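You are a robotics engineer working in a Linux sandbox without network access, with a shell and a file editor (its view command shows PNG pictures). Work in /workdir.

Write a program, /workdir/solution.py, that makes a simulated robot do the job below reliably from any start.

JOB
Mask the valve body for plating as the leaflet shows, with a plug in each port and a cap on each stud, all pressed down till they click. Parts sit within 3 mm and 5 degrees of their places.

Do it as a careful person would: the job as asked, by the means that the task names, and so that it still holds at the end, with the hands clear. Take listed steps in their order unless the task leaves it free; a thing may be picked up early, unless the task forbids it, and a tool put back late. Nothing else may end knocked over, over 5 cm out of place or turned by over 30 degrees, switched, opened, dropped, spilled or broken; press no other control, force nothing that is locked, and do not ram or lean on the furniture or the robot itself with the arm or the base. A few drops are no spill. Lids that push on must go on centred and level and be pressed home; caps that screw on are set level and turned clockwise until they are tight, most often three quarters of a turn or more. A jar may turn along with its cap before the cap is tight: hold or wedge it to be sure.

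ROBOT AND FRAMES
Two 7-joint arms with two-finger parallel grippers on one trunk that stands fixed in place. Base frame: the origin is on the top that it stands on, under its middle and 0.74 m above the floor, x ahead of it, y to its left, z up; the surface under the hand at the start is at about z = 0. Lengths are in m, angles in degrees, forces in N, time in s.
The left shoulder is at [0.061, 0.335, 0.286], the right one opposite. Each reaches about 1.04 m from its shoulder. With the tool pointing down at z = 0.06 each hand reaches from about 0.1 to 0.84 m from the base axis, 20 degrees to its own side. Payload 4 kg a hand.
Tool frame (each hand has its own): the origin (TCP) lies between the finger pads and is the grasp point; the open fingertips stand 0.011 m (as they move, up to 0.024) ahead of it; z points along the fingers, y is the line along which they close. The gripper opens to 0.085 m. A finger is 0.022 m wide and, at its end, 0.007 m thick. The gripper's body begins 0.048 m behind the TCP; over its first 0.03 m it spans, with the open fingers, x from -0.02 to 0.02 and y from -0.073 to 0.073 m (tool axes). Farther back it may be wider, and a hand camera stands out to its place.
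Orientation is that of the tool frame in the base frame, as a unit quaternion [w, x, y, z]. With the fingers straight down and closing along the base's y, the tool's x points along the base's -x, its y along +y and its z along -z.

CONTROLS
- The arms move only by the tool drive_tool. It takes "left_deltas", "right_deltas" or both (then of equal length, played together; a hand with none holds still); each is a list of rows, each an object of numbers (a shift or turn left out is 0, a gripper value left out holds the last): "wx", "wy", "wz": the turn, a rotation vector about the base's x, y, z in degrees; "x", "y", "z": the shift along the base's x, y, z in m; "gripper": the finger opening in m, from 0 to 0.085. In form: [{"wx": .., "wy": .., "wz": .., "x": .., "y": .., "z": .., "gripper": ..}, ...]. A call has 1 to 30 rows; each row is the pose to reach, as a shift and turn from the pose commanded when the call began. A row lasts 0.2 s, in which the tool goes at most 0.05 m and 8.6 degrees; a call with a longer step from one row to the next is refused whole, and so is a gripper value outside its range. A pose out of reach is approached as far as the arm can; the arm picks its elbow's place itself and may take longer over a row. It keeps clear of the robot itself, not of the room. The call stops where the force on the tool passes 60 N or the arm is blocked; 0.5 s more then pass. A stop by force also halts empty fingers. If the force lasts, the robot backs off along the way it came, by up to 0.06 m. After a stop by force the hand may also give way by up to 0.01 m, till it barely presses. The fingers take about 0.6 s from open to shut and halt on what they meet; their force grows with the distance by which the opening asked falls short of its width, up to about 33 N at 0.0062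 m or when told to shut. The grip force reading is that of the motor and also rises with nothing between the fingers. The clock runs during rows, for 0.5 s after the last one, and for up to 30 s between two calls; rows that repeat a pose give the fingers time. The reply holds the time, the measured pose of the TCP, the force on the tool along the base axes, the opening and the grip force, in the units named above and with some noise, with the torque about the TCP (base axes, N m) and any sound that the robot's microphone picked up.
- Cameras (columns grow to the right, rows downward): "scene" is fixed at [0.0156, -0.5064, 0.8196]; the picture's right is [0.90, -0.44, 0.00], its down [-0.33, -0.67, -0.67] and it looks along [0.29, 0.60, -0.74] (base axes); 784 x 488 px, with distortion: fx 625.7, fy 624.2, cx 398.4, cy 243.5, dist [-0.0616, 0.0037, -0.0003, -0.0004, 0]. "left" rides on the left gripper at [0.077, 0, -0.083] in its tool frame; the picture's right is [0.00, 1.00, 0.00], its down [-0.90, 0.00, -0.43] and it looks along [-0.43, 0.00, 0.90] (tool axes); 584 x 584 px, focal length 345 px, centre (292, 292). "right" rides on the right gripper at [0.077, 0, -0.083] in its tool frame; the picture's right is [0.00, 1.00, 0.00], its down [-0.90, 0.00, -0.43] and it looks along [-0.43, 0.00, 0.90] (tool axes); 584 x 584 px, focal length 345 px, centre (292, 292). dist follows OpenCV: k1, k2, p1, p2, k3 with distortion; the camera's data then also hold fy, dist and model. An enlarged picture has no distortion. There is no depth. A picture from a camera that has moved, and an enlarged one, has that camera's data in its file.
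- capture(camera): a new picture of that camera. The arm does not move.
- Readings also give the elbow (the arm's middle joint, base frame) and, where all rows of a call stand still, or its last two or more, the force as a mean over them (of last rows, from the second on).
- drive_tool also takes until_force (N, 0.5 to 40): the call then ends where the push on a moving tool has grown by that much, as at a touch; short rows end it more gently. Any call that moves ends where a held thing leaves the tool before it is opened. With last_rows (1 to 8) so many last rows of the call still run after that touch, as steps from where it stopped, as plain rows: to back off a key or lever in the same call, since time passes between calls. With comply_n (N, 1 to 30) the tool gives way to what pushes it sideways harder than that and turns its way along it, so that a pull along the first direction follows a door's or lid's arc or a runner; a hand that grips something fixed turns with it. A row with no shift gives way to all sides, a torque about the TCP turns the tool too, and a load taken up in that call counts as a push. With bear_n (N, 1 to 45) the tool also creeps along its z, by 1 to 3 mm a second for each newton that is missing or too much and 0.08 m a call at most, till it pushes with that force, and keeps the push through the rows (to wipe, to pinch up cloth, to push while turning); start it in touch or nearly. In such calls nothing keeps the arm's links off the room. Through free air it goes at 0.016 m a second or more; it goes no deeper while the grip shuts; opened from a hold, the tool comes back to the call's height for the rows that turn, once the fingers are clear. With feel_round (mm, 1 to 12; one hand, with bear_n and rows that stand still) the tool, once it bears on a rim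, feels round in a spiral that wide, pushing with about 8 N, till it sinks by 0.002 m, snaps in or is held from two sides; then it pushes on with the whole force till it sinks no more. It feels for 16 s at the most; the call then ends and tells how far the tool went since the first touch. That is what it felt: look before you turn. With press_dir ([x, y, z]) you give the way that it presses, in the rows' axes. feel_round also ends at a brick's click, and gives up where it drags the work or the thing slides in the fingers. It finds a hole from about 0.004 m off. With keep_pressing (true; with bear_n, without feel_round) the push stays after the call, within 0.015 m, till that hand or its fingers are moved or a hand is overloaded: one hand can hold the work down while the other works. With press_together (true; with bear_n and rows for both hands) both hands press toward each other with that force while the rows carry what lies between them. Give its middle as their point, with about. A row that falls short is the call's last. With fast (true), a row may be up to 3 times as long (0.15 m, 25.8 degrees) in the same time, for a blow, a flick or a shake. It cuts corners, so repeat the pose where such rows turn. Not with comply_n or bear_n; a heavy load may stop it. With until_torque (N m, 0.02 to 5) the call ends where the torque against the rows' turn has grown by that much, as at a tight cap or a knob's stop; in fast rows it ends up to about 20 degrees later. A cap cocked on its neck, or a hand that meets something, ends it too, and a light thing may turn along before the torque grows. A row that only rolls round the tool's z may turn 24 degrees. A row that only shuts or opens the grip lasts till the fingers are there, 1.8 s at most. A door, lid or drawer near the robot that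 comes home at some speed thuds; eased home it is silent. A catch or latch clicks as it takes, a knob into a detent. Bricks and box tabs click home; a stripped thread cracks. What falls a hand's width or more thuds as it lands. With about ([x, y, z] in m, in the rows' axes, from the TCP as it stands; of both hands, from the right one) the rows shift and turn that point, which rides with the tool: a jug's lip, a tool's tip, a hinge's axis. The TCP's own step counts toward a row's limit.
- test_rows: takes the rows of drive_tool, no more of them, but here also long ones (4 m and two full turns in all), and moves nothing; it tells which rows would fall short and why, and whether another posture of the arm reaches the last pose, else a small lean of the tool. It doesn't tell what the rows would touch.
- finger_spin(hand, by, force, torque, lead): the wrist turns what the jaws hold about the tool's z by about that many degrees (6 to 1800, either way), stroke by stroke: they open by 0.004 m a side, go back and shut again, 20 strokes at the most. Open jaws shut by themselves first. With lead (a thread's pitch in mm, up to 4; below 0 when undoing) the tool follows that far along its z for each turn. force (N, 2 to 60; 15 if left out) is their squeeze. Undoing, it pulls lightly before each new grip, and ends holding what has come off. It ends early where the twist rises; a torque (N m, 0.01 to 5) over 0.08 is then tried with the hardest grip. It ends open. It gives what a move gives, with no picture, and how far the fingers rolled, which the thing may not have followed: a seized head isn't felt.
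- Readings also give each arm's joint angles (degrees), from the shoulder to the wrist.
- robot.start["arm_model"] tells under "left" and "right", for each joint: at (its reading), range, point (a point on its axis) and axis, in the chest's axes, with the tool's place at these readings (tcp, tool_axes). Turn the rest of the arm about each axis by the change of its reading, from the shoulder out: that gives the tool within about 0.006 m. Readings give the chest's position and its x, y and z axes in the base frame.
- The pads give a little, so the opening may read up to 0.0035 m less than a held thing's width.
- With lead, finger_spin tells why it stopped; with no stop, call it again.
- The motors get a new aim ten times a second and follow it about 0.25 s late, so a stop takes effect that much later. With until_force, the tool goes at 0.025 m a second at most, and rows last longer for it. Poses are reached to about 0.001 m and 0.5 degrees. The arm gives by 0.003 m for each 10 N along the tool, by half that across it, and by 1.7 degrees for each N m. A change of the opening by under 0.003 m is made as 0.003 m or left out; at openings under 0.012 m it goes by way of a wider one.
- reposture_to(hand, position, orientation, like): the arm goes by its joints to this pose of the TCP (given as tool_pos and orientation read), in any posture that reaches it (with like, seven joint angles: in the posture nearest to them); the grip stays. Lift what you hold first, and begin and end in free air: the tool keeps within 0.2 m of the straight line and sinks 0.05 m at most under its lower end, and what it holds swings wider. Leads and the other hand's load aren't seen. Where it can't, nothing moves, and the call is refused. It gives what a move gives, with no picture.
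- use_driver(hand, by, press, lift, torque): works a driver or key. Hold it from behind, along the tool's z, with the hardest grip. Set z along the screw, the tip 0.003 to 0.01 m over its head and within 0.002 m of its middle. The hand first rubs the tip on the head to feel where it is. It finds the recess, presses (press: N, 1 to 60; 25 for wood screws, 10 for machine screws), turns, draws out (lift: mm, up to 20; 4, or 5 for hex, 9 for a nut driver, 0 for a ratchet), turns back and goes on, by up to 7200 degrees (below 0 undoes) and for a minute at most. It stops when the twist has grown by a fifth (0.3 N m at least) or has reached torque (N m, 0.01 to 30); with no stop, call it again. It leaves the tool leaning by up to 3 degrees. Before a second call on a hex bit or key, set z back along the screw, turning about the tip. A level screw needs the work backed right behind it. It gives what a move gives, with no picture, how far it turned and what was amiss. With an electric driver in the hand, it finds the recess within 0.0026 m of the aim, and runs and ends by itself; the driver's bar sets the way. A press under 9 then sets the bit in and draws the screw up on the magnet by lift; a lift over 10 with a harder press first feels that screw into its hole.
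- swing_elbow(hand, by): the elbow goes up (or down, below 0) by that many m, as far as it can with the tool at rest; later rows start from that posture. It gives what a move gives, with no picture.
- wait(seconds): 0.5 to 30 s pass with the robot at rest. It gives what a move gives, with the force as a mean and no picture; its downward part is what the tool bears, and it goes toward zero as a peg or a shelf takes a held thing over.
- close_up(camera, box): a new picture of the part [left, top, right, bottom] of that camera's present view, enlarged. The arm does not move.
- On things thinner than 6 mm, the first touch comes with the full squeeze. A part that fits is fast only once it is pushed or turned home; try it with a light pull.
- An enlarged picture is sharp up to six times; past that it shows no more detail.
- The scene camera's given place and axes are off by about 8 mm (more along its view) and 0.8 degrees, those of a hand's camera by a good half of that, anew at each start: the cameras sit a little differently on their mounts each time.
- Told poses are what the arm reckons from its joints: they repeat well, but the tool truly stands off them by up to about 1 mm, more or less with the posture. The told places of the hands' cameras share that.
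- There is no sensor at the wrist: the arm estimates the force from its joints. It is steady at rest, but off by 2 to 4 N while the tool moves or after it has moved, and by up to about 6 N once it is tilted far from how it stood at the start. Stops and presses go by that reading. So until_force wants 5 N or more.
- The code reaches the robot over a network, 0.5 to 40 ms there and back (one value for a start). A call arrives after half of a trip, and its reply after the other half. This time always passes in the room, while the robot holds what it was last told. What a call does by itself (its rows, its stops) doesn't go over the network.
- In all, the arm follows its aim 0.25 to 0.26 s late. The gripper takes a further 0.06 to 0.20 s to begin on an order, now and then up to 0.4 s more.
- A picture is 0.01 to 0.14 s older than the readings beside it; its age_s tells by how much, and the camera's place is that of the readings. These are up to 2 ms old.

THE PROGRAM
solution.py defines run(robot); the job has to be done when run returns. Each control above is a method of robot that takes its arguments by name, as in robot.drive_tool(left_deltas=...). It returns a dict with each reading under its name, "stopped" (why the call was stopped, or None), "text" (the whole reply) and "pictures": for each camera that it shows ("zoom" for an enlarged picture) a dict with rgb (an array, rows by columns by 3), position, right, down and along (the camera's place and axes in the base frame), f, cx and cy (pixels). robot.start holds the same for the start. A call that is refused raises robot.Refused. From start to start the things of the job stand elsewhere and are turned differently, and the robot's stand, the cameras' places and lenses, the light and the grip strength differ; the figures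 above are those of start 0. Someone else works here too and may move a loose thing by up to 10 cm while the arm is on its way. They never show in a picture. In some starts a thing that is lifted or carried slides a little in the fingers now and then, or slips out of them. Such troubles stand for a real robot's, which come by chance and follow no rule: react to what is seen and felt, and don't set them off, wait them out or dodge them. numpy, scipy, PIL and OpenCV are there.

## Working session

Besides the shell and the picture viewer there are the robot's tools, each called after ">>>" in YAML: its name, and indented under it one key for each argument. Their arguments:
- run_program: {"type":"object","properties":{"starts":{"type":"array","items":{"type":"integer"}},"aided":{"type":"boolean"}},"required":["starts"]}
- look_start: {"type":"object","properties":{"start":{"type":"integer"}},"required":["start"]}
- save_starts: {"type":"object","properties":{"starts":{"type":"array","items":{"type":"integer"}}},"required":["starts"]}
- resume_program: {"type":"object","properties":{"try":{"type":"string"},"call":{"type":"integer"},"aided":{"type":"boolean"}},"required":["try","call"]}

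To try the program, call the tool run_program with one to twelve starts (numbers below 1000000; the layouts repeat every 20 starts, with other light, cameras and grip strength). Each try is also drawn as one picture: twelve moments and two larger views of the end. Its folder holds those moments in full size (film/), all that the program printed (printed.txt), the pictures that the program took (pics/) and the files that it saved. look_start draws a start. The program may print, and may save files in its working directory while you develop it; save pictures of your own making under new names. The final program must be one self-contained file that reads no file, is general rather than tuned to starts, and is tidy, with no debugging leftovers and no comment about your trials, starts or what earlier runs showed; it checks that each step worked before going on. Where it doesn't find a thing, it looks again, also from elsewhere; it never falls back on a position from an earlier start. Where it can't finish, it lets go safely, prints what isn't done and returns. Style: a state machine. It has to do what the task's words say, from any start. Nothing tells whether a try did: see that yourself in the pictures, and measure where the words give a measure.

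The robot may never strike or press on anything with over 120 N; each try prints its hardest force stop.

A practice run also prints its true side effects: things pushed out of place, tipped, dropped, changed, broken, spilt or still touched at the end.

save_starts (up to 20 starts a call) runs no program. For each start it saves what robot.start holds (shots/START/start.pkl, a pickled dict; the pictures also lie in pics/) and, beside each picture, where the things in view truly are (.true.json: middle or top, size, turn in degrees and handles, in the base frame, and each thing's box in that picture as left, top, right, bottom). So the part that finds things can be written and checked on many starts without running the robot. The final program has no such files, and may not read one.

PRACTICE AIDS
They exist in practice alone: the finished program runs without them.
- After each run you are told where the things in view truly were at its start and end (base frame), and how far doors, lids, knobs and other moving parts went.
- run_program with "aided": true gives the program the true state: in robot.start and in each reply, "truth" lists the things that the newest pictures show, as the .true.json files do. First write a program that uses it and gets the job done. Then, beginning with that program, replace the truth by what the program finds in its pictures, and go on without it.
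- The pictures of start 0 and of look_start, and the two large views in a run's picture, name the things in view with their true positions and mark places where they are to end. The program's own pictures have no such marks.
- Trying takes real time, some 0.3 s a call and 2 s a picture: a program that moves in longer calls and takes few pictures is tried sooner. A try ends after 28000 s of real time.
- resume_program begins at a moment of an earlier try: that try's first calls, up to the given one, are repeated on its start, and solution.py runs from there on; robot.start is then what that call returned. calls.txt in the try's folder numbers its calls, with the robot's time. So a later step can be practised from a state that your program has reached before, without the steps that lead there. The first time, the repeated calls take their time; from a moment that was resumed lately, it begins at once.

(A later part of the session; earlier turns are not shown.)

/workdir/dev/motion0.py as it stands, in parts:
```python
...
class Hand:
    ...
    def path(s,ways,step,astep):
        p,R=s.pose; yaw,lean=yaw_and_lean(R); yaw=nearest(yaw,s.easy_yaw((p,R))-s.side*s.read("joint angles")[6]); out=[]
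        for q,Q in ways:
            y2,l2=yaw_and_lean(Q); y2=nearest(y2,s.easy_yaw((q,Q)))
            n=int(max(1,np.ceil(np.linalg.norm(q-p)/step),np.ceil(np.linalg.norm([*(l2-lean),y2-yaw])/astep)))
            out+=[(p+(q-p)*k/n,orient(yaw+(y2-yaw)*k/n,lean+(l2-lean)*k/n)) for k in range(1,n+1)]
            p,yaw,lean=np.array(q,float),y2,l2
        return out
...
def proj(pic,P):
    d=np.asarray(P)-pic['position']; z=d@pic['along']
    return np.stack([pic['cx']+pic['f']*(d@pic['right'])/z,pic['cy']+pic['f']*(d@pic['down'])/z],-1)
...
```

>>> run_program:
  starts: [0,1,2,6,7,8,9,11,12,14,18,19]
  aided: true

```text
start 0: the program ran to its end; ended at 86 s after 46 calls; force stops 0; side effects: none; picture: runs/005_start0/film.png
truly, at the start (base frame, m): valve body middle [0.173, -0.079, 0.032], turned 45.0 degrees; large masking plug middle [0.331, -0.006, 0.01], turned 162.0 degrees; large masking plug middle [0.186, 0.174, 0.01], turned 136.0 degrees; small masking plug middle [0.304, 0.165, 0.008], turned 20.0 degrees; small masking plug middle [0.414, -0.065, 0.008], turned 3.0 degrees; masking cap middle [0.217, 0.039, 0.009], turned 64.0 degrees; masking cap middle [0.342, -0.066, 0.009], turned 144.0 degrees; masking cap middle [0.271, 0.032, 0.009], turned 127.0 degrees; masking leaflet middle [0.573, -0.095, 0.133], turned -96.0 degrees; cap board middle [0.28, -0.22, 0.012], turned -90.0 degrees; red plug middle [0.37, -0.453, 0.007], turned 90.0 degrees; plug holder middle [0.295, 0.1, 0.011], turned -90.0 degrees; thumb nut middle [0.367, 0.306, 0.026], turned -90.0 degrees; thumb nut middle [0.305, 0.306, 0.026], turned -90.0 degrees; orange plug middle [0.29, -0.483, 0.007], turned 90.0 degrees; rod cap middle [0.367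, 0.362, 0.028], turned -90.0 degrees
truly, at the end (base frame, m): valve body middle [0.173, -0.079, 0.032], turned 45.0 degrees; large masking plug middle [0.331, -0.006, 0.01], turned 162.0 degrees; large masking plug middle [0.186, 0.174, 0.01], turned 136.0 degrees; small masking plug middle [0.304, 0.165, 0.008], turned 20.0 degrees; small masking plug middle [0.414, -0.065, 0.008], turned 3.0 degrees; masking cap middle [0.217, 0.039, 0.009], turned 64.0 degrees; masking cap middle [0.342, -0.066, 0.009], turned 144.0 degrees; masking cap middle [0.271, 0.032, 0.009], turned 127.0 degrees; spacer middle [0.243, 0.474, 0.026], turned -90.0 degrees; contact disc middle [0.305, 0.474, 0.022], turned -90.0 degrees; orange plug middle [0.29, -0.483, 0.007], turned 90.0 degrees; spacer middle [0.243, 0.418, 0.026], turned -90.0 degrees; black plug middle [0.21, -0.433, 0.007], turned 90.0 degrees; red plug middle [0.37, -0.453, 0.007], turned 90.0 degrees; parts board middle [0.305, 0.39, 0.013], turned -90.0 degrees; contact disc middle [0.305, 0.362, 0.022], turned -90.0 degrees

start 1: the program ran to its end; ended at 82 s after 45 calls; force stops 0; side effects: none; picture: runs/005_start1/film.png
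truly, at the start (base frame, m): valve body middle [0.26, -0.01, 0.032], turned -90.0 degrees; large masking plug middle [0.137, -0.009, 0.01], turned -43.0 degrees; small masking plug middle [0.11, 0.073, 0.009], turned 124.0 degrees; small masking plug middle [0.174, -0.058, 0.008], turned 60.0 degrees; masking cap middle [0.278, -0.158, 0.009], turned 153.0 degrees; masking cap middle [0.183, -0.201, 0.009], turned 134.0 degrees; masking cap middle [0.331, 0.045, 0.009], turned -120.0 degrees; masking leaflet middle [0.566, -0.081, 0.133], turned -91.0 degrees; cap board middle [0.375, -0.189, 0.012], turned -90.0 degrees; plug holder middle [0.295, 0.15, 0.011], turned -90.0 degrees; thumb nut middle [0.367, 0.356, 0.026], turned -90.0 degrees; thumb nut middle [0.305, 0.356, 0.026], turned -90.0 degrees; red plug middle [0.37, -0.403, 0.007], turned 90.0 degrees; rod cap middle [0.367, 0.412, 0.028], turned -90.0 degrees; thumb nut middle [0.243, 0.356, 0.026], turned -90.0 degrees; contact disc middle [0.305, 0.412, 0.022], turned -90.0 degrees
truly, at the end (base frame, m): valve body middle [0.26, -0.01, 0.032], turned -90.0 degrees; large masking plug middle [0.137, -0.009, 0.01], turned -43.0 degrees; large masking plug middle [0.164, 0.221, 0.01], turned -57.0 degrees; small masking plug middle [0.11, 0.073, 0.009], turned 124.0 degrees; small masking plug middle [0.174, -0.058, 0.008], turned 60.0 degrees; masking cap middle [0.278, -0.158, 0.009], turned 153.0 degrees; masking cap middle [0.183, -0.201, 0.009], turned 134.0 degrees; masking cap middle [0.331, 0.045, 0.009], turned -120.0 degrees; spacer middle [0.243, 0.524, 0.026], turned -90.0 degrees; contact disc middle [0.305, 0.524, 0.022], turned -90.0 degrees; spacer middle [0.243, 0.468, 0.026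], turned -90.0 degrees; contact disc middle [0.305, 0.468, 0.022], turned -90.0 degrees; spacer middle [0.243, 0.412, 0.026], turned -90.0 degrees; parts board middle [0.305, 0.44, 0.013], turned -90.0 degrees; orange plug middle [0.29, -0.433, 0.007], turned 90.0 degrees; contact disc middle [0.305, 0.412, 0.022], turned -90.0 degrees

start 2: the program ran to its end; ended at 84 s after 46 calls; force stops 0; side effects: none; picture: runs/005_start2/film.png
truly, at the start (base frame, m): valve body middle [0.237, -0.123, 0.032], turned -52.0 degrees; large masking plug middle [0.053, -0.142, 0.01], turned -145.0 degrees; large masking plug middle [0.068, 0.135, 0.01], turned -170.0 degrees; small masking plug middle [0.244, 0.114, 0.009], turned -61.0 degrees; small masking plug middle [0.313, 0.154, 0.009], turned -122.0 degrees; masking cap middle [0.347, -0.277, 0.009], turned 22.0 degrees; masking cap middle [0.126, -0.124, 0.009], turned -75.0 degrees; masking cap middle [0.264, -0.327, 0.009], turned -107.0 degrees; masking leaflet middle [0.514, -0.09, 0.133], turned -99.0 degrees; thumb nut middle [0.317, 0.256, 0.026], turned -90.0 degrees; rod cap middle [0.317, 0.312, 0.028], turned -90.0 degrees; plug holder middle [0.245, 0.05, 0.011], turned -90.0 degrees; cap board middle [0.23, -0.27, 0.012], turned -90.0 degrees; contact disc middle [0.255, 0.312, 0.022], turned -90.0 degrees; bearing bush middle [0.317, 0.368, 0.017], turned -90.0 degrees; contact rod middle [0.317, 0.424, 0.074], turned -90.0 degrees
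truly, at the end (base frame, m): valve body middle [0.237, -0.123, 0.032], turned -52.0 degrees; large masking plug middle [0.053, -0.142, 0.01], turned -145.0 degrees; large masking plug middle [0.068, 0.135, 0.01], turned -170.0 degrees; small masking plug middle [0.244, 0.114, 0.009], turned -61.0 degrees; small masking plug middle [0.313, 0.154, 0.009], turned -122.0 degrees; masking cap middle [0.347, -0.277, 0.009], turned 22.0 degrees; masking cap middle [0.126, -0.124, 0.009], turned -75.0 degrees; masking cap middle [0.264, -0.327, 0.009], turned -107.0 degrees; barrel gear wheel middle [0.24, 0.59, 0.065], turned -90.0 degrees; orange plug middle [0.24, -0.533, 0.007], turned 90.0 degrees; contact rod middle [0.317, 0.424, 0.074], turned -90.0 degrees; black plug middle [0.16, -0.483, 0.007], turned 90.0 degrees; red plug middle [0.32, -0.503, 0.007], turned 90.0 degrees; spacer middle [0.193, 0.424, 0.026], turned -90.0 degrees; contact disc middle [0.255, 0.424, 0.022], turned -90.0 degrees; barrel leaflet middle [0.524, 0.59, 0.133], turned -90.0 degrees

start 6: the program ran to its end; ended at 84 s after 45 calls; force stops 0; side effects: none; picture: runs/005_start6/film.png
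truly, at the start (base frame, m): valve body middle [0.287, 0.094, 0.032], turned -143.0 degrees; large masking plug middle [0.067, 0.228, 0.01], turned -66.0 degrees; large masking plug middle [0.202, 0.348, 0.01], turned 134.0 degrees; small masking plug middle [0.124, 0.136, 0.009], turned 142.0 degrees; small masking plug middle [0.334, -0.044, 0.008], turned 65.0 degrees; masking cap middle [0.1, -0.103, 0.009], turned -81.0 degrees; masking cap middle [0.154, 0.043, 0.009], turned 95.0 degrees; masking cap middle [0.138, -0.143, 0.009], turned -133.0 degrees; masking leaflet middle [0.501, 0.173, 0.133], turned -94.0 degrees; cap board middle [0.23, -0.07, 0.012], turned -90.0 degrees; thumb nut middle [0.317, 0.456, 0.026], turned -90.0 degrees; rod cap middle [0.317, 0.512, 0.028], turned -90.0 degrees; contact rod middle [0.317, 0.624, 0.074], turned -90.0 degrees; thumb nut middle [0.255, 0.456, 0.026], turned -90.0 degrees; bearing bush middle [0.317, 0.568, 0.017], turned -90.0 degrees; contact disc middle [0.255, 0.512, 0.022], turned -90.0 degrees
truly, at the end (base frame, m): valve body middle [0.287, 0.094, 0.032], turned -143.0 degrees; large masking plug middle [0.067, 0.228, 0.01], turned -66.0 degrees; large masking plug middle [0.202, 0.348, 0.01], turned 134.0 degrees; small masking plug middle [0.124, 0.136, 0.009], turned 142.0 degrees; small masking plug middle [0.334, -0.044, 0.008], turned 65.0 degrees; masking cap middle [0.1, -0.103, 0.009], turned -81.0 degrees; masking cap middle [0.154, 0.043, 0.009], turned 95.0 degrees; masking cap middle [0.138, -0.143, 0.009], turned -133.0 degrees; contact rod middle [0.317, 0.624, 0.074], turned -90.0 degrees; contact disc middle [0.255, 0.624, 0.022], turned -90.0 degrees; contact disc middle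 [0.255, 0.568, 0.022], turned -90.0 degrees; spacer middle [0.193, 0.512, 0.026], turned -90.0 degrees; contact disc middle [0.255, 0.512, 0.022], turned -90.0 degrees; bearing bush middle [0.317, 0.568, 0.017], turned -90.0 degrees; parts board middle [0.255, 0.54, 0.013], turned -90.0 degrees; rod cap middle [0.317, 0.512, 0.028], turned -90.0 degrees

start 7: the program ran to its end; ended at 82 s after 45 calls; force stops 0; side effects: none; picture: runs/005_start7/film.png
truly, at the start (base frame, m): valve body middle [0.294, -0.057, 0.032], turned 178.0 degrees; large masking plug middle [0.337, 0.142, 0.01], turned 97.0 degrees; large masking plug middle [0.427, -0.31, 0.01], turned -76.0 degrees; small masking plug middle [0.149, 0.029, 0.008], turned -112.0 degrees; small masking plug middle [0.132, -0.147, 0.009], turned 112.0 degrees; masking cap middle [0.198, -0.146, 0.009], turned 166.0 degrees; masking cap middle [0.21, -0.35, 0.009], turned -123.0 degrees; masking cap middle [0.34, -0.174, 0.009], turned 157.0 degrees; masking leaflet middle [0.539, -0.047, 0.133], turned -91.0 degrees; red plug middle [0.37, -0.503, 0.007], turned 90.0 degrees; orange plug middle [0.29, -0.533, 0.007], turned 90.0 degrees; plug holder middle [0.295, 0.05, 0.011], turned -90.0 degrees
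truly, at the end (base frame, m): valve body middle [0.294, -0.057, 0.032], turned 178.0 degrees; large masking plug middle [0.337, 0.142, 0.01], turned 97.0 degrees; large masking plug middle [0.427, -0.31, 0.01], turned -76.0 degrees; small masking plug middle [0.149, 0.029, 0.008], turned -112.0 degrees; small masking plug middle [0.132, -0.147, 0.009], turned 112.0 degrees; masking cap middle [0.198, -0.146, 0.009], turned 166.0 degrees; masking cap middle [0.21, -0.35, 0.009], turned -123.0 degrees; masking cap middle [0.34, -0.174, 0.009], turned 157.0 degrees; punched panel middle [0.23, 0.76, 0.053], turned -90.0 degrees; punched panel middle [0.264, 0.76, 0.053], turned -90.0 degrees; barrel gear wheel middle [0.29, 0.59, 0.065], turned -90.0 degrees; punched panel middle [0.298, 0.76, 0.053], turned -90.0 degrees; punched panel middle [0.332, 0.76, 0.053], turned -90.0 degrees; punched panel middle [0.366, 0.76, 0.053], turned -90.0 degrees; orange plug middle [0.29, -0.533, 0.007], turned 90.0 degrees; black plug middle [0.21, -0.483, 0.007], turned 90.0 degrees

start 8: the program ran to its end; ended at 83 s after 45 calls; force stops 0; side effects: none; picture: runs/005_start8/film.png
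truly, at the start (base frame, m): valve body middle [0.31, -0.002, 0.032], turned -145.0 degrees; large masking plug middle [0.194, 0.136, 0.01], turned -99.0 degrees; large masking plug middle [0.392, 0.162, 0.01], turned -17.0 degrees; small masking plug middle [0.197, 0.022, 0.008], turned -37.0 degrees; small masking plug middle [0.322, 0.12, 0.008], turned -36.0 degrees; masking cap middle [0.292, -0.208, 0.008], turned -21.0 degrees; masking cap middle [0.146, -0.162, 0.008], turned -168.0 degrees; masking cap middle [0.267, 0.146, 0.009], turned -128.0 degrees; thumb nut middle [0.367, 0.406, 0.026], turned -90.0 degrees; rod cap middle [0.367, 0.462, 0.028], turned -90.0 degrees; thumb nut middle [0.305, 0.406, 0.026], turned -90.0 degrees; masking leaflet middle [0.542, 0.042, 0.133], turned -93.0 degrees; bearing bush middle [0.367, 0.518, 0.017], turned -90.0 degrees; contact disc middle [0.305, 0.462, 0.022], turned -90.0 degrees; plug holder middle [0.295, 0.2, 0.011], turned -90.0 degrees; contact rod middle [0.367, 0.574, 0.074], turned -90.0 degrees
truly, at the end (base frame, m): valve body middle [0.31, -0.002, 0.032], turned -145.0 degrees; large masking plug middle [0.194, 0.136, 0.01], turned -99.0 degrees; large masking plug middle [0.392, 0.162, 0.01], turned -17.0 degrees; small masking plug middle [0.197, 0.022, 0.008], turned -37.0 degrees; small masking plug middle [0.322, 0.12, 0.008], turned -36.0 degrees; masking cap middle [0.292, -0.208, 0.008], turned -21.0 degrees; masking cap middle [0.146, -0.162, 0.008], turned -168.0 degrees; masking cap middle [0.267, 0.146, 0.009], turned -128.0 degrees; contact rod middle [0.367, 0.574, 0.074], turned -90.0 degrees; spacer middle [0.243, 0.574, 0.026], turned -90.0 degrees; spacer middle [0.243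, 0.518, 0.026], turned -90.0 degrees; contact disc middle [0.305, 0.574, 0.022], turned -90.0 degrees; contact disc middle [0.305, 0.518, 0.022], turned -90.0 degrees; barrel gear wheel middle [0.29, 0.74, 0.065], turned -90.0 degrees; spacer middle [0.243, 0.462, 0.026], turned -90.0 degrees; contact disc middle [0.305, 0.462, 0.022], turned -90.0 degrees

start 9: the program ran to its end; ended at 83 s after 45 calls; force stops 0; side effects: none; picture: runs/005_start9/film.png
truly, at the start (base frame, m): valve body middle [0.239, 0.07, 0.032], turned -2.0 degrees; large masking plug middle [0.345, -0.052, 0.01], turned -140.0 degrees; large masking plug middle [0.024, 0.116, 0.01], turned -72.0 degrees; small masking plug middle [0.118, 0.021, 0.009], turned -95.0 degrees; small masking plug middle [0.324, 0.16, 0.008], turned 133.0 degrees; masking cap middle [0.181, -0.174, 0.009], turned 66.0 degrees; masking cap middle [0.276, -0.166, 0.009], turned 142.0 degrees; masking cap middle [0.093, 0.135, 0.009], turned 81.0 degrees; masking leaflet middle [0.508, 0.052, 0.133], turned -90.0 degrees; contact rod middle [0.317, 0.574, 0.074], turned -90.0 degrees; rod cap middle [0.317, 0.462, 0.028], turned -90.0 degrees; thumb nut middle [0.317, 0.406, 0.026], turned -90.0 degrees; cap board middle [0.23, -0.12, 0.012], turned -90.0 degrees; bearing bush middle [0.317, 0.518, 0.017], turned -90.0 degrees; barrel leaflet middle [0.524, 0.74, 0.133], turned -90.0 degrees; thumb nut middle [0.255, 0.406, 0.026], turned -90.0 degrees
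truly, at the end (base frame, m): valve body middle [0.239, 0.07, 0.032], turned -2.0 degrees; large masking plug middle [0.345, -0.052, 0.01], turned -140.0 degrees; large masking plug middle [0.024, 0.116, 0.01], turned -72.0 degrees; small masking plug middle [0.118, 0.021, 0.009], turned -95.0 degrees; small masking plug middle [0.324, 0.16, 0.008], turned 133.0 degrees; masking cap middle [0.181, -0.174, 0.009], turned 66.0 degrees; masking cap middle [0.276, -0.166, 0.009], turned 142.0 degrees; masking cap middle [0.093, 0.135, 0.009], turned 81.0 degrees; contact rod middle [0.317, 0.574, 0.074], turned -90.0 degrees; spacer middle [0.193, 0.518, 0.026], turned -90.0 degrees; contact disc middle [0.255, 0.518, 0.022], turned -90.0 degrees; barrel gear wheel middle [0.24, 0.74, 0.065], turned -90.0 degrees; bearing bush middle [0.317, 0.518, 0.017], turned -90.0 degrees; spacer middle [0.193, 0.462, 0.026], turned -90.0 degrees; contact disc middle [0.255, 0.462, 0.022], turned -90.0 degrees; parts board middle [0.255, 0.49, 0.013], turned -90.0 degrees

start 11: the program ran to its end; ended at 85 s after 45 calls; force stops 0; side effects: none; picture: runs/005_start11/film.png
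truly, at the start (base frame, m): valve body middle [0.286, -0.063, 0.032], turned -176.0 degrees; large masking plug middle [0.321, 0.024, 0.01], turned -108.0 degrees; large masking plug middle [0.362, -0.15, 0.01], turned -20.0 degrees; small masking plug middle [0.268, 0.188, 0.008], turned -176.0 degrees; small masking plug middle [0.337, 0.198, 0.008], turned 36.0 degrees; masking cap middle [0.161, -0.284, 0.009], turned -129.0 degrees; masking cap middle [0.41, -0.058, 0.009], turned -119.0 degrees; masking cap middle [0.156, -0.169, 0.009], turned -32.0 degrees; thumb nut middle [0.367, 0.306, 0.026], turned -90.0 degrees; thumb nut middle [0.305, 0.306, 0.026], turned -90.0 degrees; plug holder middle [0.295, 0.1, 0.011], turned -90.0 degrees; rod cap middle [0.367, 0.362, 0.028], turned -90.0 degrees; masking leaflet middle [0.557, -0.054, 0.133], turned -88.0 degrees; thumb nut middle [0.243, 0.306, 0.026], turned -90.0 degrees; contact disc middle [0.305, 0.362, 0.022], turned -90.0 degrees; bearing bush middle [0.367, 0.418, 0.017], turned -90.0 degrees
truly, at the end (base frame, m): valve body middle [0.286, -0.063, 0.032], turned -176.0 degrees; large masking plug middle [0.321, 0.024, 0.01], turned -108.0 degrees; large masking plug middle [0.362, -0.15, 0.01], turned -20.0 degrees; small masking plug middle [0.268, 0.188, 0.008], turned -176.0 degrees; small masking plug middle [0.337, 0.198, 0.008], turned 36.0 degrees; masking cap middle [0.161, -0.284, 0.009], turned -129.0 degrees; masking cap middle [0.41, -0.058, 0.009], turned -119.0 degrees; masking cap middle [0.156, -0.169, 0.009], turned -32.0 degrees; spacer middle [0.243, 0.474, 0.026], turned -90.0 degrees; contact disc middle [0.305, 0.474, 0.022], turned -90.0 degrees; orange plug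 middle [0.29, -0.483, 0.007], turned 90.0 degrees; spacer middle [0.243, 0.418, 0.026], turned -90.0 degrees; black plug middle [0.21, -0.433, 0.007], turned 90.0 degrees; red plug middle [0.37, -0.453, 0.007], turned 90.0 degrees; parts board middle [0.305, 0.39, 0.013], turned -90.0 degrees; contact disc middle [0.305, 0.362, 0.022], turned -90.0 degrees

start 12: the program ran to its end; ended at 88 s after 46 calls; force stops 0; side effects: none; picture: runs/005_start12/film.png
truly, at the start (base frame, m): valve body middle [0.19, -0.083, 0.032], turned -2.0 degrees; large masking plug middle [0.358, -0.178, 0.01], turned 21.0 degrees; large masking plug middle [0.009, 0.101, 0.01], turned -39.0 degrees; small masking plug middle [0.301, -0.048, 0.008], turned 128.0 degrees; small masking plug middle [0.301, -0.003, 0.009], turned -115.0 degrees; masking cap middle [0.333, -0.107, 0.009], turned 80.0 degrees; masking cap middle [0.299, -0.156, 0.009], turned 12.0 degrees; masking cap middle [0.113, -0.208, 0.009], turned -121.0 degrees; masking leaflet middle [0.531, -0.08, 0.133], turned -98.0 degrees; red plug middle [0.32, -0.453, 0.007], turned 90.0 degrees; cap board middle [0.23, -0.22, 0.012], turned -90.0 degrees; orange plug middle [0.24, -0.483, 0.007], turned 90.0 degrees; plug holder middle [0.245, 0.1, 0.011], turned -90.0 degrees; black plug middle [0.16, -0.433, 0.007], turned 90.0 degrees
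truly, at the end (base frame, m): valve body middle [0.19, -0.083, 0.032], turned -2.0 degrees; large masking plug middle [0.358, -0.178, 0.01], turned 21.0 degrees; large masking plug middle [0.009, 0.101, 0.01], turned -39.0 degrees; small masking plug middle [0.301, -0.048, 0.008], turned 128.0 degrees; small masking plug middle [0.301, -0.003, 0.009], turned -115.0 degrees; masking cap middle [0.333, -0.107, 0.009], turned 80.0 degrees; masking cap middle [0.299, -0.156, 0.009], turned 12.0 degrees; masking cap middle [0.113, -0.208, 0.009], turned -121.0 degrees; barrel gear wheel middle [0.24, 0.64, 0.065], turned -90.0 degrees; contact rod middle [0.317, 0.474, 0.074], turned -90.0 degrees; spacer middle [0.193, 0.474, 0.026], turned -90.0 degrees; contact disc middle [0.255, 0.474, 0.022], turned -90.0 degrees; orange plug middle [0.24, -0.483, 0.007], turned 90.0 degrees; punched panel middle [0.35, 0.81, 0.053], turned -90.0 degrees; spacer middle [0.193, 0.418, 0.026], turned -90.0 degrees; contact disc middle [0.255, 0.418, 0.022], turned -90.0 degrees

start 14: the program ran to its end; ended at 83 s after 45 calls; force stops 0; side effects: none; picture: runs/005_start14/film.png
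truly, at the start (base frame, m): valve body middle [0.326, -0.023, 0.032], turned -20.0 degrees; large masking plug middle [0.083, -0.051, 0.01], turned -133.0 degrees; large masking plug middle [0.335, 0.144, 0.01], turned -145.0 degrees; small masking plug middle [0.418, -0.173, 0.009], turned -40.0 degrees; small masking plug middle [0.273, 0.179, 0.008], turned -86.0 degrees; masking cap middle [0.17, -0.188, 0.009], turned -20.0 degrees; masking cap middle [0.367, -0.27, 0.009], turned -4.0 degrees; masking cap middle [0.19, -0.074, 0.009], turned 150.0 degrees; masking leaflet middle [0.579, -0.107, 0.133], turned -95.0 degrees; cap board middle [0.28, -0.22, 0.012], turned -90.0 degrees; thumb nut middle [0.367, 0.306, 0.026], turned -90.0 degrees; thumb nut middle [0.305, 0.306, 0.026], turned -90.0 degrees; rod cap middle [0.367, 0.362, 0.028], turned -90.0 degrees; plug holder middle [0.295, 0.1, 0.011], turned -90.0 degrees; thumb nut middle [0.243, 0.306, 0.026], turned -90.0 degrees; contact disc middle [0.305, 0.362, 0.022], turned -90.0 degrees
truly, at the end (base frame, m): valve body middle [0.326, -0.023, 0.032], turned -20.0 degrees; large masking plug middle [0.083, -0.051, 0.01], turned -133.0 degrees; large masking plug middle [0.335, 0.144, 0.01], turned -145.0 degrees; small masking plug middle [0.418, -0.173, 0.009], turned -40.0 degrees; small masking plug middle [0.273, 0.179, 0.008], turned -86.0 degrees; masking cap middle [0.17, -0.188, 0.009], turned -20.0 degrees; masking cap middle [0.367, -0.27, 0.009], turned -4.0 degrees; masking cap middle [0.19, -0.074, 0.009], turned 150.0 degrees; spacer middle [0.243, 0.474, 0.026], turned -90.0 degrees; contact disc middle [0.305, 0.474, 0.022], turned -90.0 degrees; orange plug middle [0.29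, -0.483, 0.007], turned 90.0 degrees; spacer middle [0.243, 0.418, 0.026], turned -90.0 degrees; black plug middle [0.21, -0.433, 0.007], turned 90.0 degrees; red plug middle [0.37, -0.453, 0.007], turned 90.0 degrees; parts board middle [0.305, 0.39, 0.013], turned -90.0 degrees; contact disc middle [0.305, 0.362, 0.022], turned -90.0 degrees

start 18: the program ran to its end; ended at 83 s after 46 calls; force stops 0; side effects: none; picture: runs/005_start18/film.png
truly, at the start (base frame, m): valve body middle [0.321, 0.077, 0.032], turned -177.0 degrees; large masking plug middle [0.207, 0.161, 0.01], turned -155.0 degrees; large masking plug middle [0.336, -0.083, 0.01], turned 24.0 degrees; small masking plug middle [0.166, 0.017, 0.009], turned 61.0 degrees; small masking plug middle [0.099, 0.015, 0.008], turned 145.0 degrees; masking cap middle [0.319, -0.007, 0.009], turned 54.0 degrees; masking cap middle [0.202, -0.076, 0.009], turned 111.0 degrees; masking cap middle [0.134, -0.086, 0.023], turned 126.0 degrees; masking leaflet middle [0.566, 0.068, 0.133], turned -92.0 degrees; red plug middle [0.37, -0.353, 0.007], turned 90.0 degrees; orange plug middle [0.29, -0.383, 0.007], turned 90.0 degrees; plug holder middle [0.295, 0.2, 0.011], turned -90.0 degrees; thumb nut middle [0.367, 0.406, 0.026], turned -90.0 degrees; thumb nut middle [0.305, 0.406, 0.026], turned -90.0 degrees; cap board middle [0.146, -0.106, 0.012], turned -99.0 degrees; rod cap middle [0.367, 0.462, 0.028], turned -90.0 degrees
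truly, at the end (base frame, m): valve body middle [0.321, 0.077, 0.032], turned -177.0 degrees; large masking plug middle [0.207, 0.161, 0.01], turned -155.0 degrees; large masking plug middle [0.336, -0.083, 0.01], turned 24.0 degrees; small masking plug middle [0.166, 0.017, 0.009], turned 61.0 degrees; small masking plug middle [0.099, 0.015, 0.008], turned 145.0 degrees; masking cap middle [0.319, -0.007, 0.009], turned 54.0 degrees; masking cap middle [0.202, -0.076, 0.009], turned 111.0 degrees; masking cap middle [0.134, -0.086, 0.023], turned 126.0 degrees; contact rod middle [0.367, 0.574, 0.074], turned -90.0 degrees; spacer middle [0.243, 0.574, 0.026], turned -90.0 degrees; spacer middle [0.243, 0.518, 0.026], turned -90.0 degrees; contact disc middle [0.305, 0.574, 0.022], turned -90.0 degrees; contact disc middle [0.305, 0.518, 0.022], turned -90.0 degrees; barrel gear wheel middle [0.29, 0.74, 0.065], turned -90.0 degrees; spacer middle [0.243, 0.462, 0.026], turned -90.0 degrees; contact disc middle [0.305, 0.462, 0.022], turned -90.0 degrees

start 19: the program ran to its end; ended at 80 s after 44 calls; force stops 0; side effects: none; picture: runs/005_start19/film.png
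truly, at the start (base frame, m): valve body middle [0.335, -0.15, 0.032], turned -96.0 degrees; large masking plug middle [0.09, 0.05, 0.01], turned -69.0 degrees; large masking plug middle [0.156, -0.214, 0.01], turned 100.0 degrees; small masking plug middle [0.324, 0.136, 0.008], turned 36.0 degrees; small masking plug middle [0.388, 0.018, 0.008], turned 91.0 degrees; masking cap middle [0.168, -0.078, 0.009], turned 27.0 degrees; masking cap middle [0.228, -0.289, 0.023], turned 141.0 degrees; masking cap middle [0.194, -0.021, 0.009], turned -112.0 degrees; masking leaflet middle [0.551, -0.106, 0.133], turned -85.0 degrees; red plug middle [0.37, -0.503, 0.007], turned 90.0 degrees; orange plug middle [0.29, -0.533, 0.007], turned 90.0 degrees; plug holder middle [0.295, 0.05, 0.011], turned -90.0 degrees; cap board middle [0.292, -0.306, 0.012], turned -115.0 degrees
truly, at the end (base frame, m): valve body middle [0.335, -0.15, 0.032], turned -96.0 degrees; large masking plug middle [0.09, 0.05, 0.01], turned -69.0 degrees; large masking plug middle [0.156, -0.214, 0.01], turned 100.0 degrees; small masking plug middle [0.324, 0.136, 0.008], turned 36.0 degrees; small masking plug middle [0.388, 0.018, 0.008], turned 91.0 degrees; masking cap middle [0.168, -0.078, 0.009], turned 27.0 degrees; masking cap middle [0.228, -0.289, 0.023], turned 141.0 degrees; masking cap middle [0.194, -0.021, 0.009], turned -112.0 degrees; barrel gear wheel middle [0.29, 0.59, 0.065], turned -90.0 degrees; orange plug middle [0.29, -0.533, 0.007], turned 90.0 degrees; black plug middle [0.21, -0.483, 0.007], turned 90.0 degrees; contact rod middle [0.367, 0.424, 0.074], turned -90.0 degrees; spacer middle [0.243, 0.424, 0.026], turned -90.0 degrees; contact disc middle [0.305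, 0.424, 0.022], turned -90.0 degrees; red plug middle [0.37, -0.503, 0.007], turned 90.0 degrees; contact disc middle [0.305, 0.368, 0.022], turned -90.0 degrees
```

```bash
cd /workdir; cut -c1-150 runs/005_start0/log.txt; grep -h TEST runs/005_*/log.txt | cut -c1-200
```

```text
park right t 9.6 p [0.2201, -0.6209, 0.3597] q [-175.6, -17.4, -90.6, 92.6, -17.4, 87.4, 24.9] elbow [0.1901, -0.3081, 0.6861]
reposture right t 15.4 p [0.2205, -0.62, 0.36] q [-64.6, 2.6, -3.3, 94.0, 0.0, 83.2, 0.3] elbow [0.063, -0.35, 0.7059]
park left t 24.8 p [0.2198, 0.6196, 0.3595] q [-39.3, 2.0, 23.1, 95.0, -0.7, 83.1, 1.5] elbow [0.0691, 0.3449, 0.706]
reposture left t 26.4 p [0.2202, 0.6204, 0.3595] q [-53.5, 2.4, 8.1, 94.4, -0.2, 83.1, 0.8] elbow [0.0668, 0.348, 0.7059]
survey right t 34.7 p [0.363, -0.1495, 0.3416] q [-7.3, 30.4, -51.0, 76.0, 6.3, 102.8, 136.9] elbow [0.266, -0.364, 0.6511]
survey right t 36.6 p [0.164, -0.1901, 0.3119] q [-29.1, -2.1, -56.1, 112.6, -13.1, 91.6, 155.6] elbow [0.038, -0.3268, 0.7059]
cal-90 right t 38.6 p [0.2119, -0.0961, 0.1344] q [-1.3, 29.8, -47.2, 123.9, -1.9, 45.0, 114.1] elbow [0.2651, -0.3421, 0.6531]
cal-90 right t 40.2 p [0.188, -0.086, 0.1493] q [31.2, 13.1, -35.6, 129.3, 11.3, 40.3, 81.2] elbow [0.1418, -0.288, 0.6971]
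cal0 right t 43.6 p [0.1732, -0.0807, 0.1975] q [42.0, 5.2, -24.7, 124.4, 2.6, 50.9, -2.1] elbow [0.0901, -0.3111, 0.705]
cal90 right t 47.0 p [0.1571, -0.0728, 0.1498] q [56.4, 10.9, -14.3, 129.3, 4.0, 40.5, -97.6] elbow [0.108, -0.2681, 0.6991]
park right t 51.8 p [0.22, -0.6202, 0.3602] q [2.4, 2.6, 68.1, 95.6, -2.7, 83.4, 5.3] elbow [0.085, -0.338, 0.7059]
reposture right t 55.5 p [0.2198, -0.6199, 0.3595] q [-47.4, 2.1, 14.5, 94.8, -0.4, 83.0, 1.2] elbow [0.0671, -0.3459, 0.7061]
survey left t 63.7 p [0.3639, 0.1496, 0.3424] q [-4.6, 28.9, -45.3, 75.8, 4.0, 102.8, 139.7] elbow [0.258, 0.3529, 0.6558]
survey left t 65.7 p [0.1642, 0.1897, 0.3115] q [-20.6, -1.6, -48.9, 112.6, -12.7, 91.4, 154.1] elbow [0.0422, 0.331, 0.7059]
cal-90 left t 68.1 p [0.2139, -0.0682, 0.1343] q [26.2, 41.5, -41.7, 99.3, 2.6, 53.7, 101.6] elbow [0.3099, 0.2151, 0.6041]
cal-90 left t 69.7 p [0.1889, -0.0734, 0.1501] q [50.9, 29.5, -30.0, 103.8, 17.9, 51.4, 76.0] elbow [0.194, 0.1751, 0.6542]
cal0 left t 73.0 p [0.1722, -0.0783, 0.1972] q [68.4, 22.6, -8.3, 100.0, 3.7, 57.9, -3.7] elbow [0.124, 0.182, 0.6751]
cal90 left t 76.4 p [0.1572, -0.0828, 0.1498] q [86.6, 26.2, 14.0, 104.8, -8.1, 49.9, -84.4] elbow [0.077, 0.143, 0.663]
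park left t 82.8 p [0.2195, 0.6204, 0.3601] q [-0.2, 2.6, 65.3, 95.5, -2.4, 83.5, 5.0] elbow [0.0849, 0.3391, 0.7061]
reposture left t 86.2 p [0.2197, 0.6204, 0.3597] q [-52.8, 2.5, 9.2, 94.3, -0.4, 83.4, 1.4] elbow [0.0669, 0.3493, 0.7059]
```

```bash
cd /workdir
cat > dev/data.py <<'E'
import glob, json, os, numpy as np, cv2
def load(path):
    p=json.load(open(path[:-4]+'.json')); p={k:(np.array(v) if isinstance(v,list) else v) for k,v in p.items()}
    p['rgb']=cv2.imread(path)[:,:,::-1].copy(); p['path']=path; return p
def survey_runs():
    return sorted(glob.glob('runs/00[45]_start*'),key=lambda d:int(d.split('start')[1]))
def pics(d):
    out=[]; hand=None
    for f in sorted(glob.glob(d+'/pics/*.png')):
        n=os.path.basename(f)[:-4]
        if n.startswith('000'): continue
        kind=n.split('_')[1]
        if kind!='zoom': hand=kind
        out.append((hand,kind=='zoom',load(f)))
    return out
def truth(d): return json.load(open(d+'/truth.json'))
E
cat > dev/col.py <<'E'
import sys; sys.path.insert(0,'dev')
from data import *; from lib0 import proj
np.set_printoptions(precision=2,suppress=True,linewidth=170)
S={}
for d in survey_runs():
    T=truth(d)
    for h,z,p in pics(d):
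        if z: continue
        rgb=p['rgb'].astype(np.float32); w=np.median(rgb[60:350,60:520].reshape(-1,3),0); S.setdefault('white',[]).append(np.r_[w/w.mean(),w.mean()])
        hsv=cv2.cvtColor(rgb/w*0.5,cv2.COLOR_RGB2HSV)
        for t in T:
            c=np.array(t['centre'])
            if t['name'] in('plug holder',): c=c+[0,0.015,0.011]
            if t['name'] in('cap board',): c=c+[0.02,0.0,0.002]
            u=proj(p,c).astype(int)
            if not(20<u[0]<564 and 20<u[1]<345): continue
            patch=hsv[u[1]-4:u[1]+5,u[0]-4:u[0]+5].reshape(-1,3); patch=patch[np.argsort(-patch[:,1]*patch[:,2])[:25]]
            patch[:,0]=(patch[:,0]+60)%360-60
            m=np.median(patch,0)
            if m[1]>0.25: S.setdefault(t['name'],[]).append(m)
for k,v in S.items():
    if len(v)>8: print(k,len(v),*[np.percentile(np.array(v)[:,i],[2,50,98]) for i in range(len(v[0]))])
E
python3 dev/col.py
```

```text
white 56 [1.   1.05 1.13] [0.98 1.   1.02] [0.87 0.95 1.01] [ 85.77 111.67 136.5 ]
large masking plug 68 [1.85 4.08 5.73] [0.6  0.73 0.81] [0.3  0.44 0.58]
small masking plug 68 [217.86 219.71 221.82] [0.64 0.72 0.77] [0.31 0.46 0.62]
masking cap 96 [45.51 46.63 48.89] [0.72 0.82 0.87] [0.27 0.57 0.76]
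cap board 20 [29.51 30.42 33.66] [0.4  0.43 0.46] [0.36 0.4  0.43]
plug holder 22 [28.93 30.32 32.32] [0.42 0.44 0.49] [0.37 0.4  0.45]
thumb nut 42 [220.32 220.94 222.06] [0.63 0.67 0.7 ] [0.47 0.51 0.58]
rod cap 13 [1.19 1.97 3.69] [0.67 0.7  0.73] [0.49 0.52 0.62]
contact disc 23 [41.19 42.4  43.6 ] [0.61 0.67 0.69] [0.47 0.56 0.67]
spacer 17 [25.31 29.81 43.92] [0.27 0.38 0.6 ] [0.05 0.19 0.26]
```

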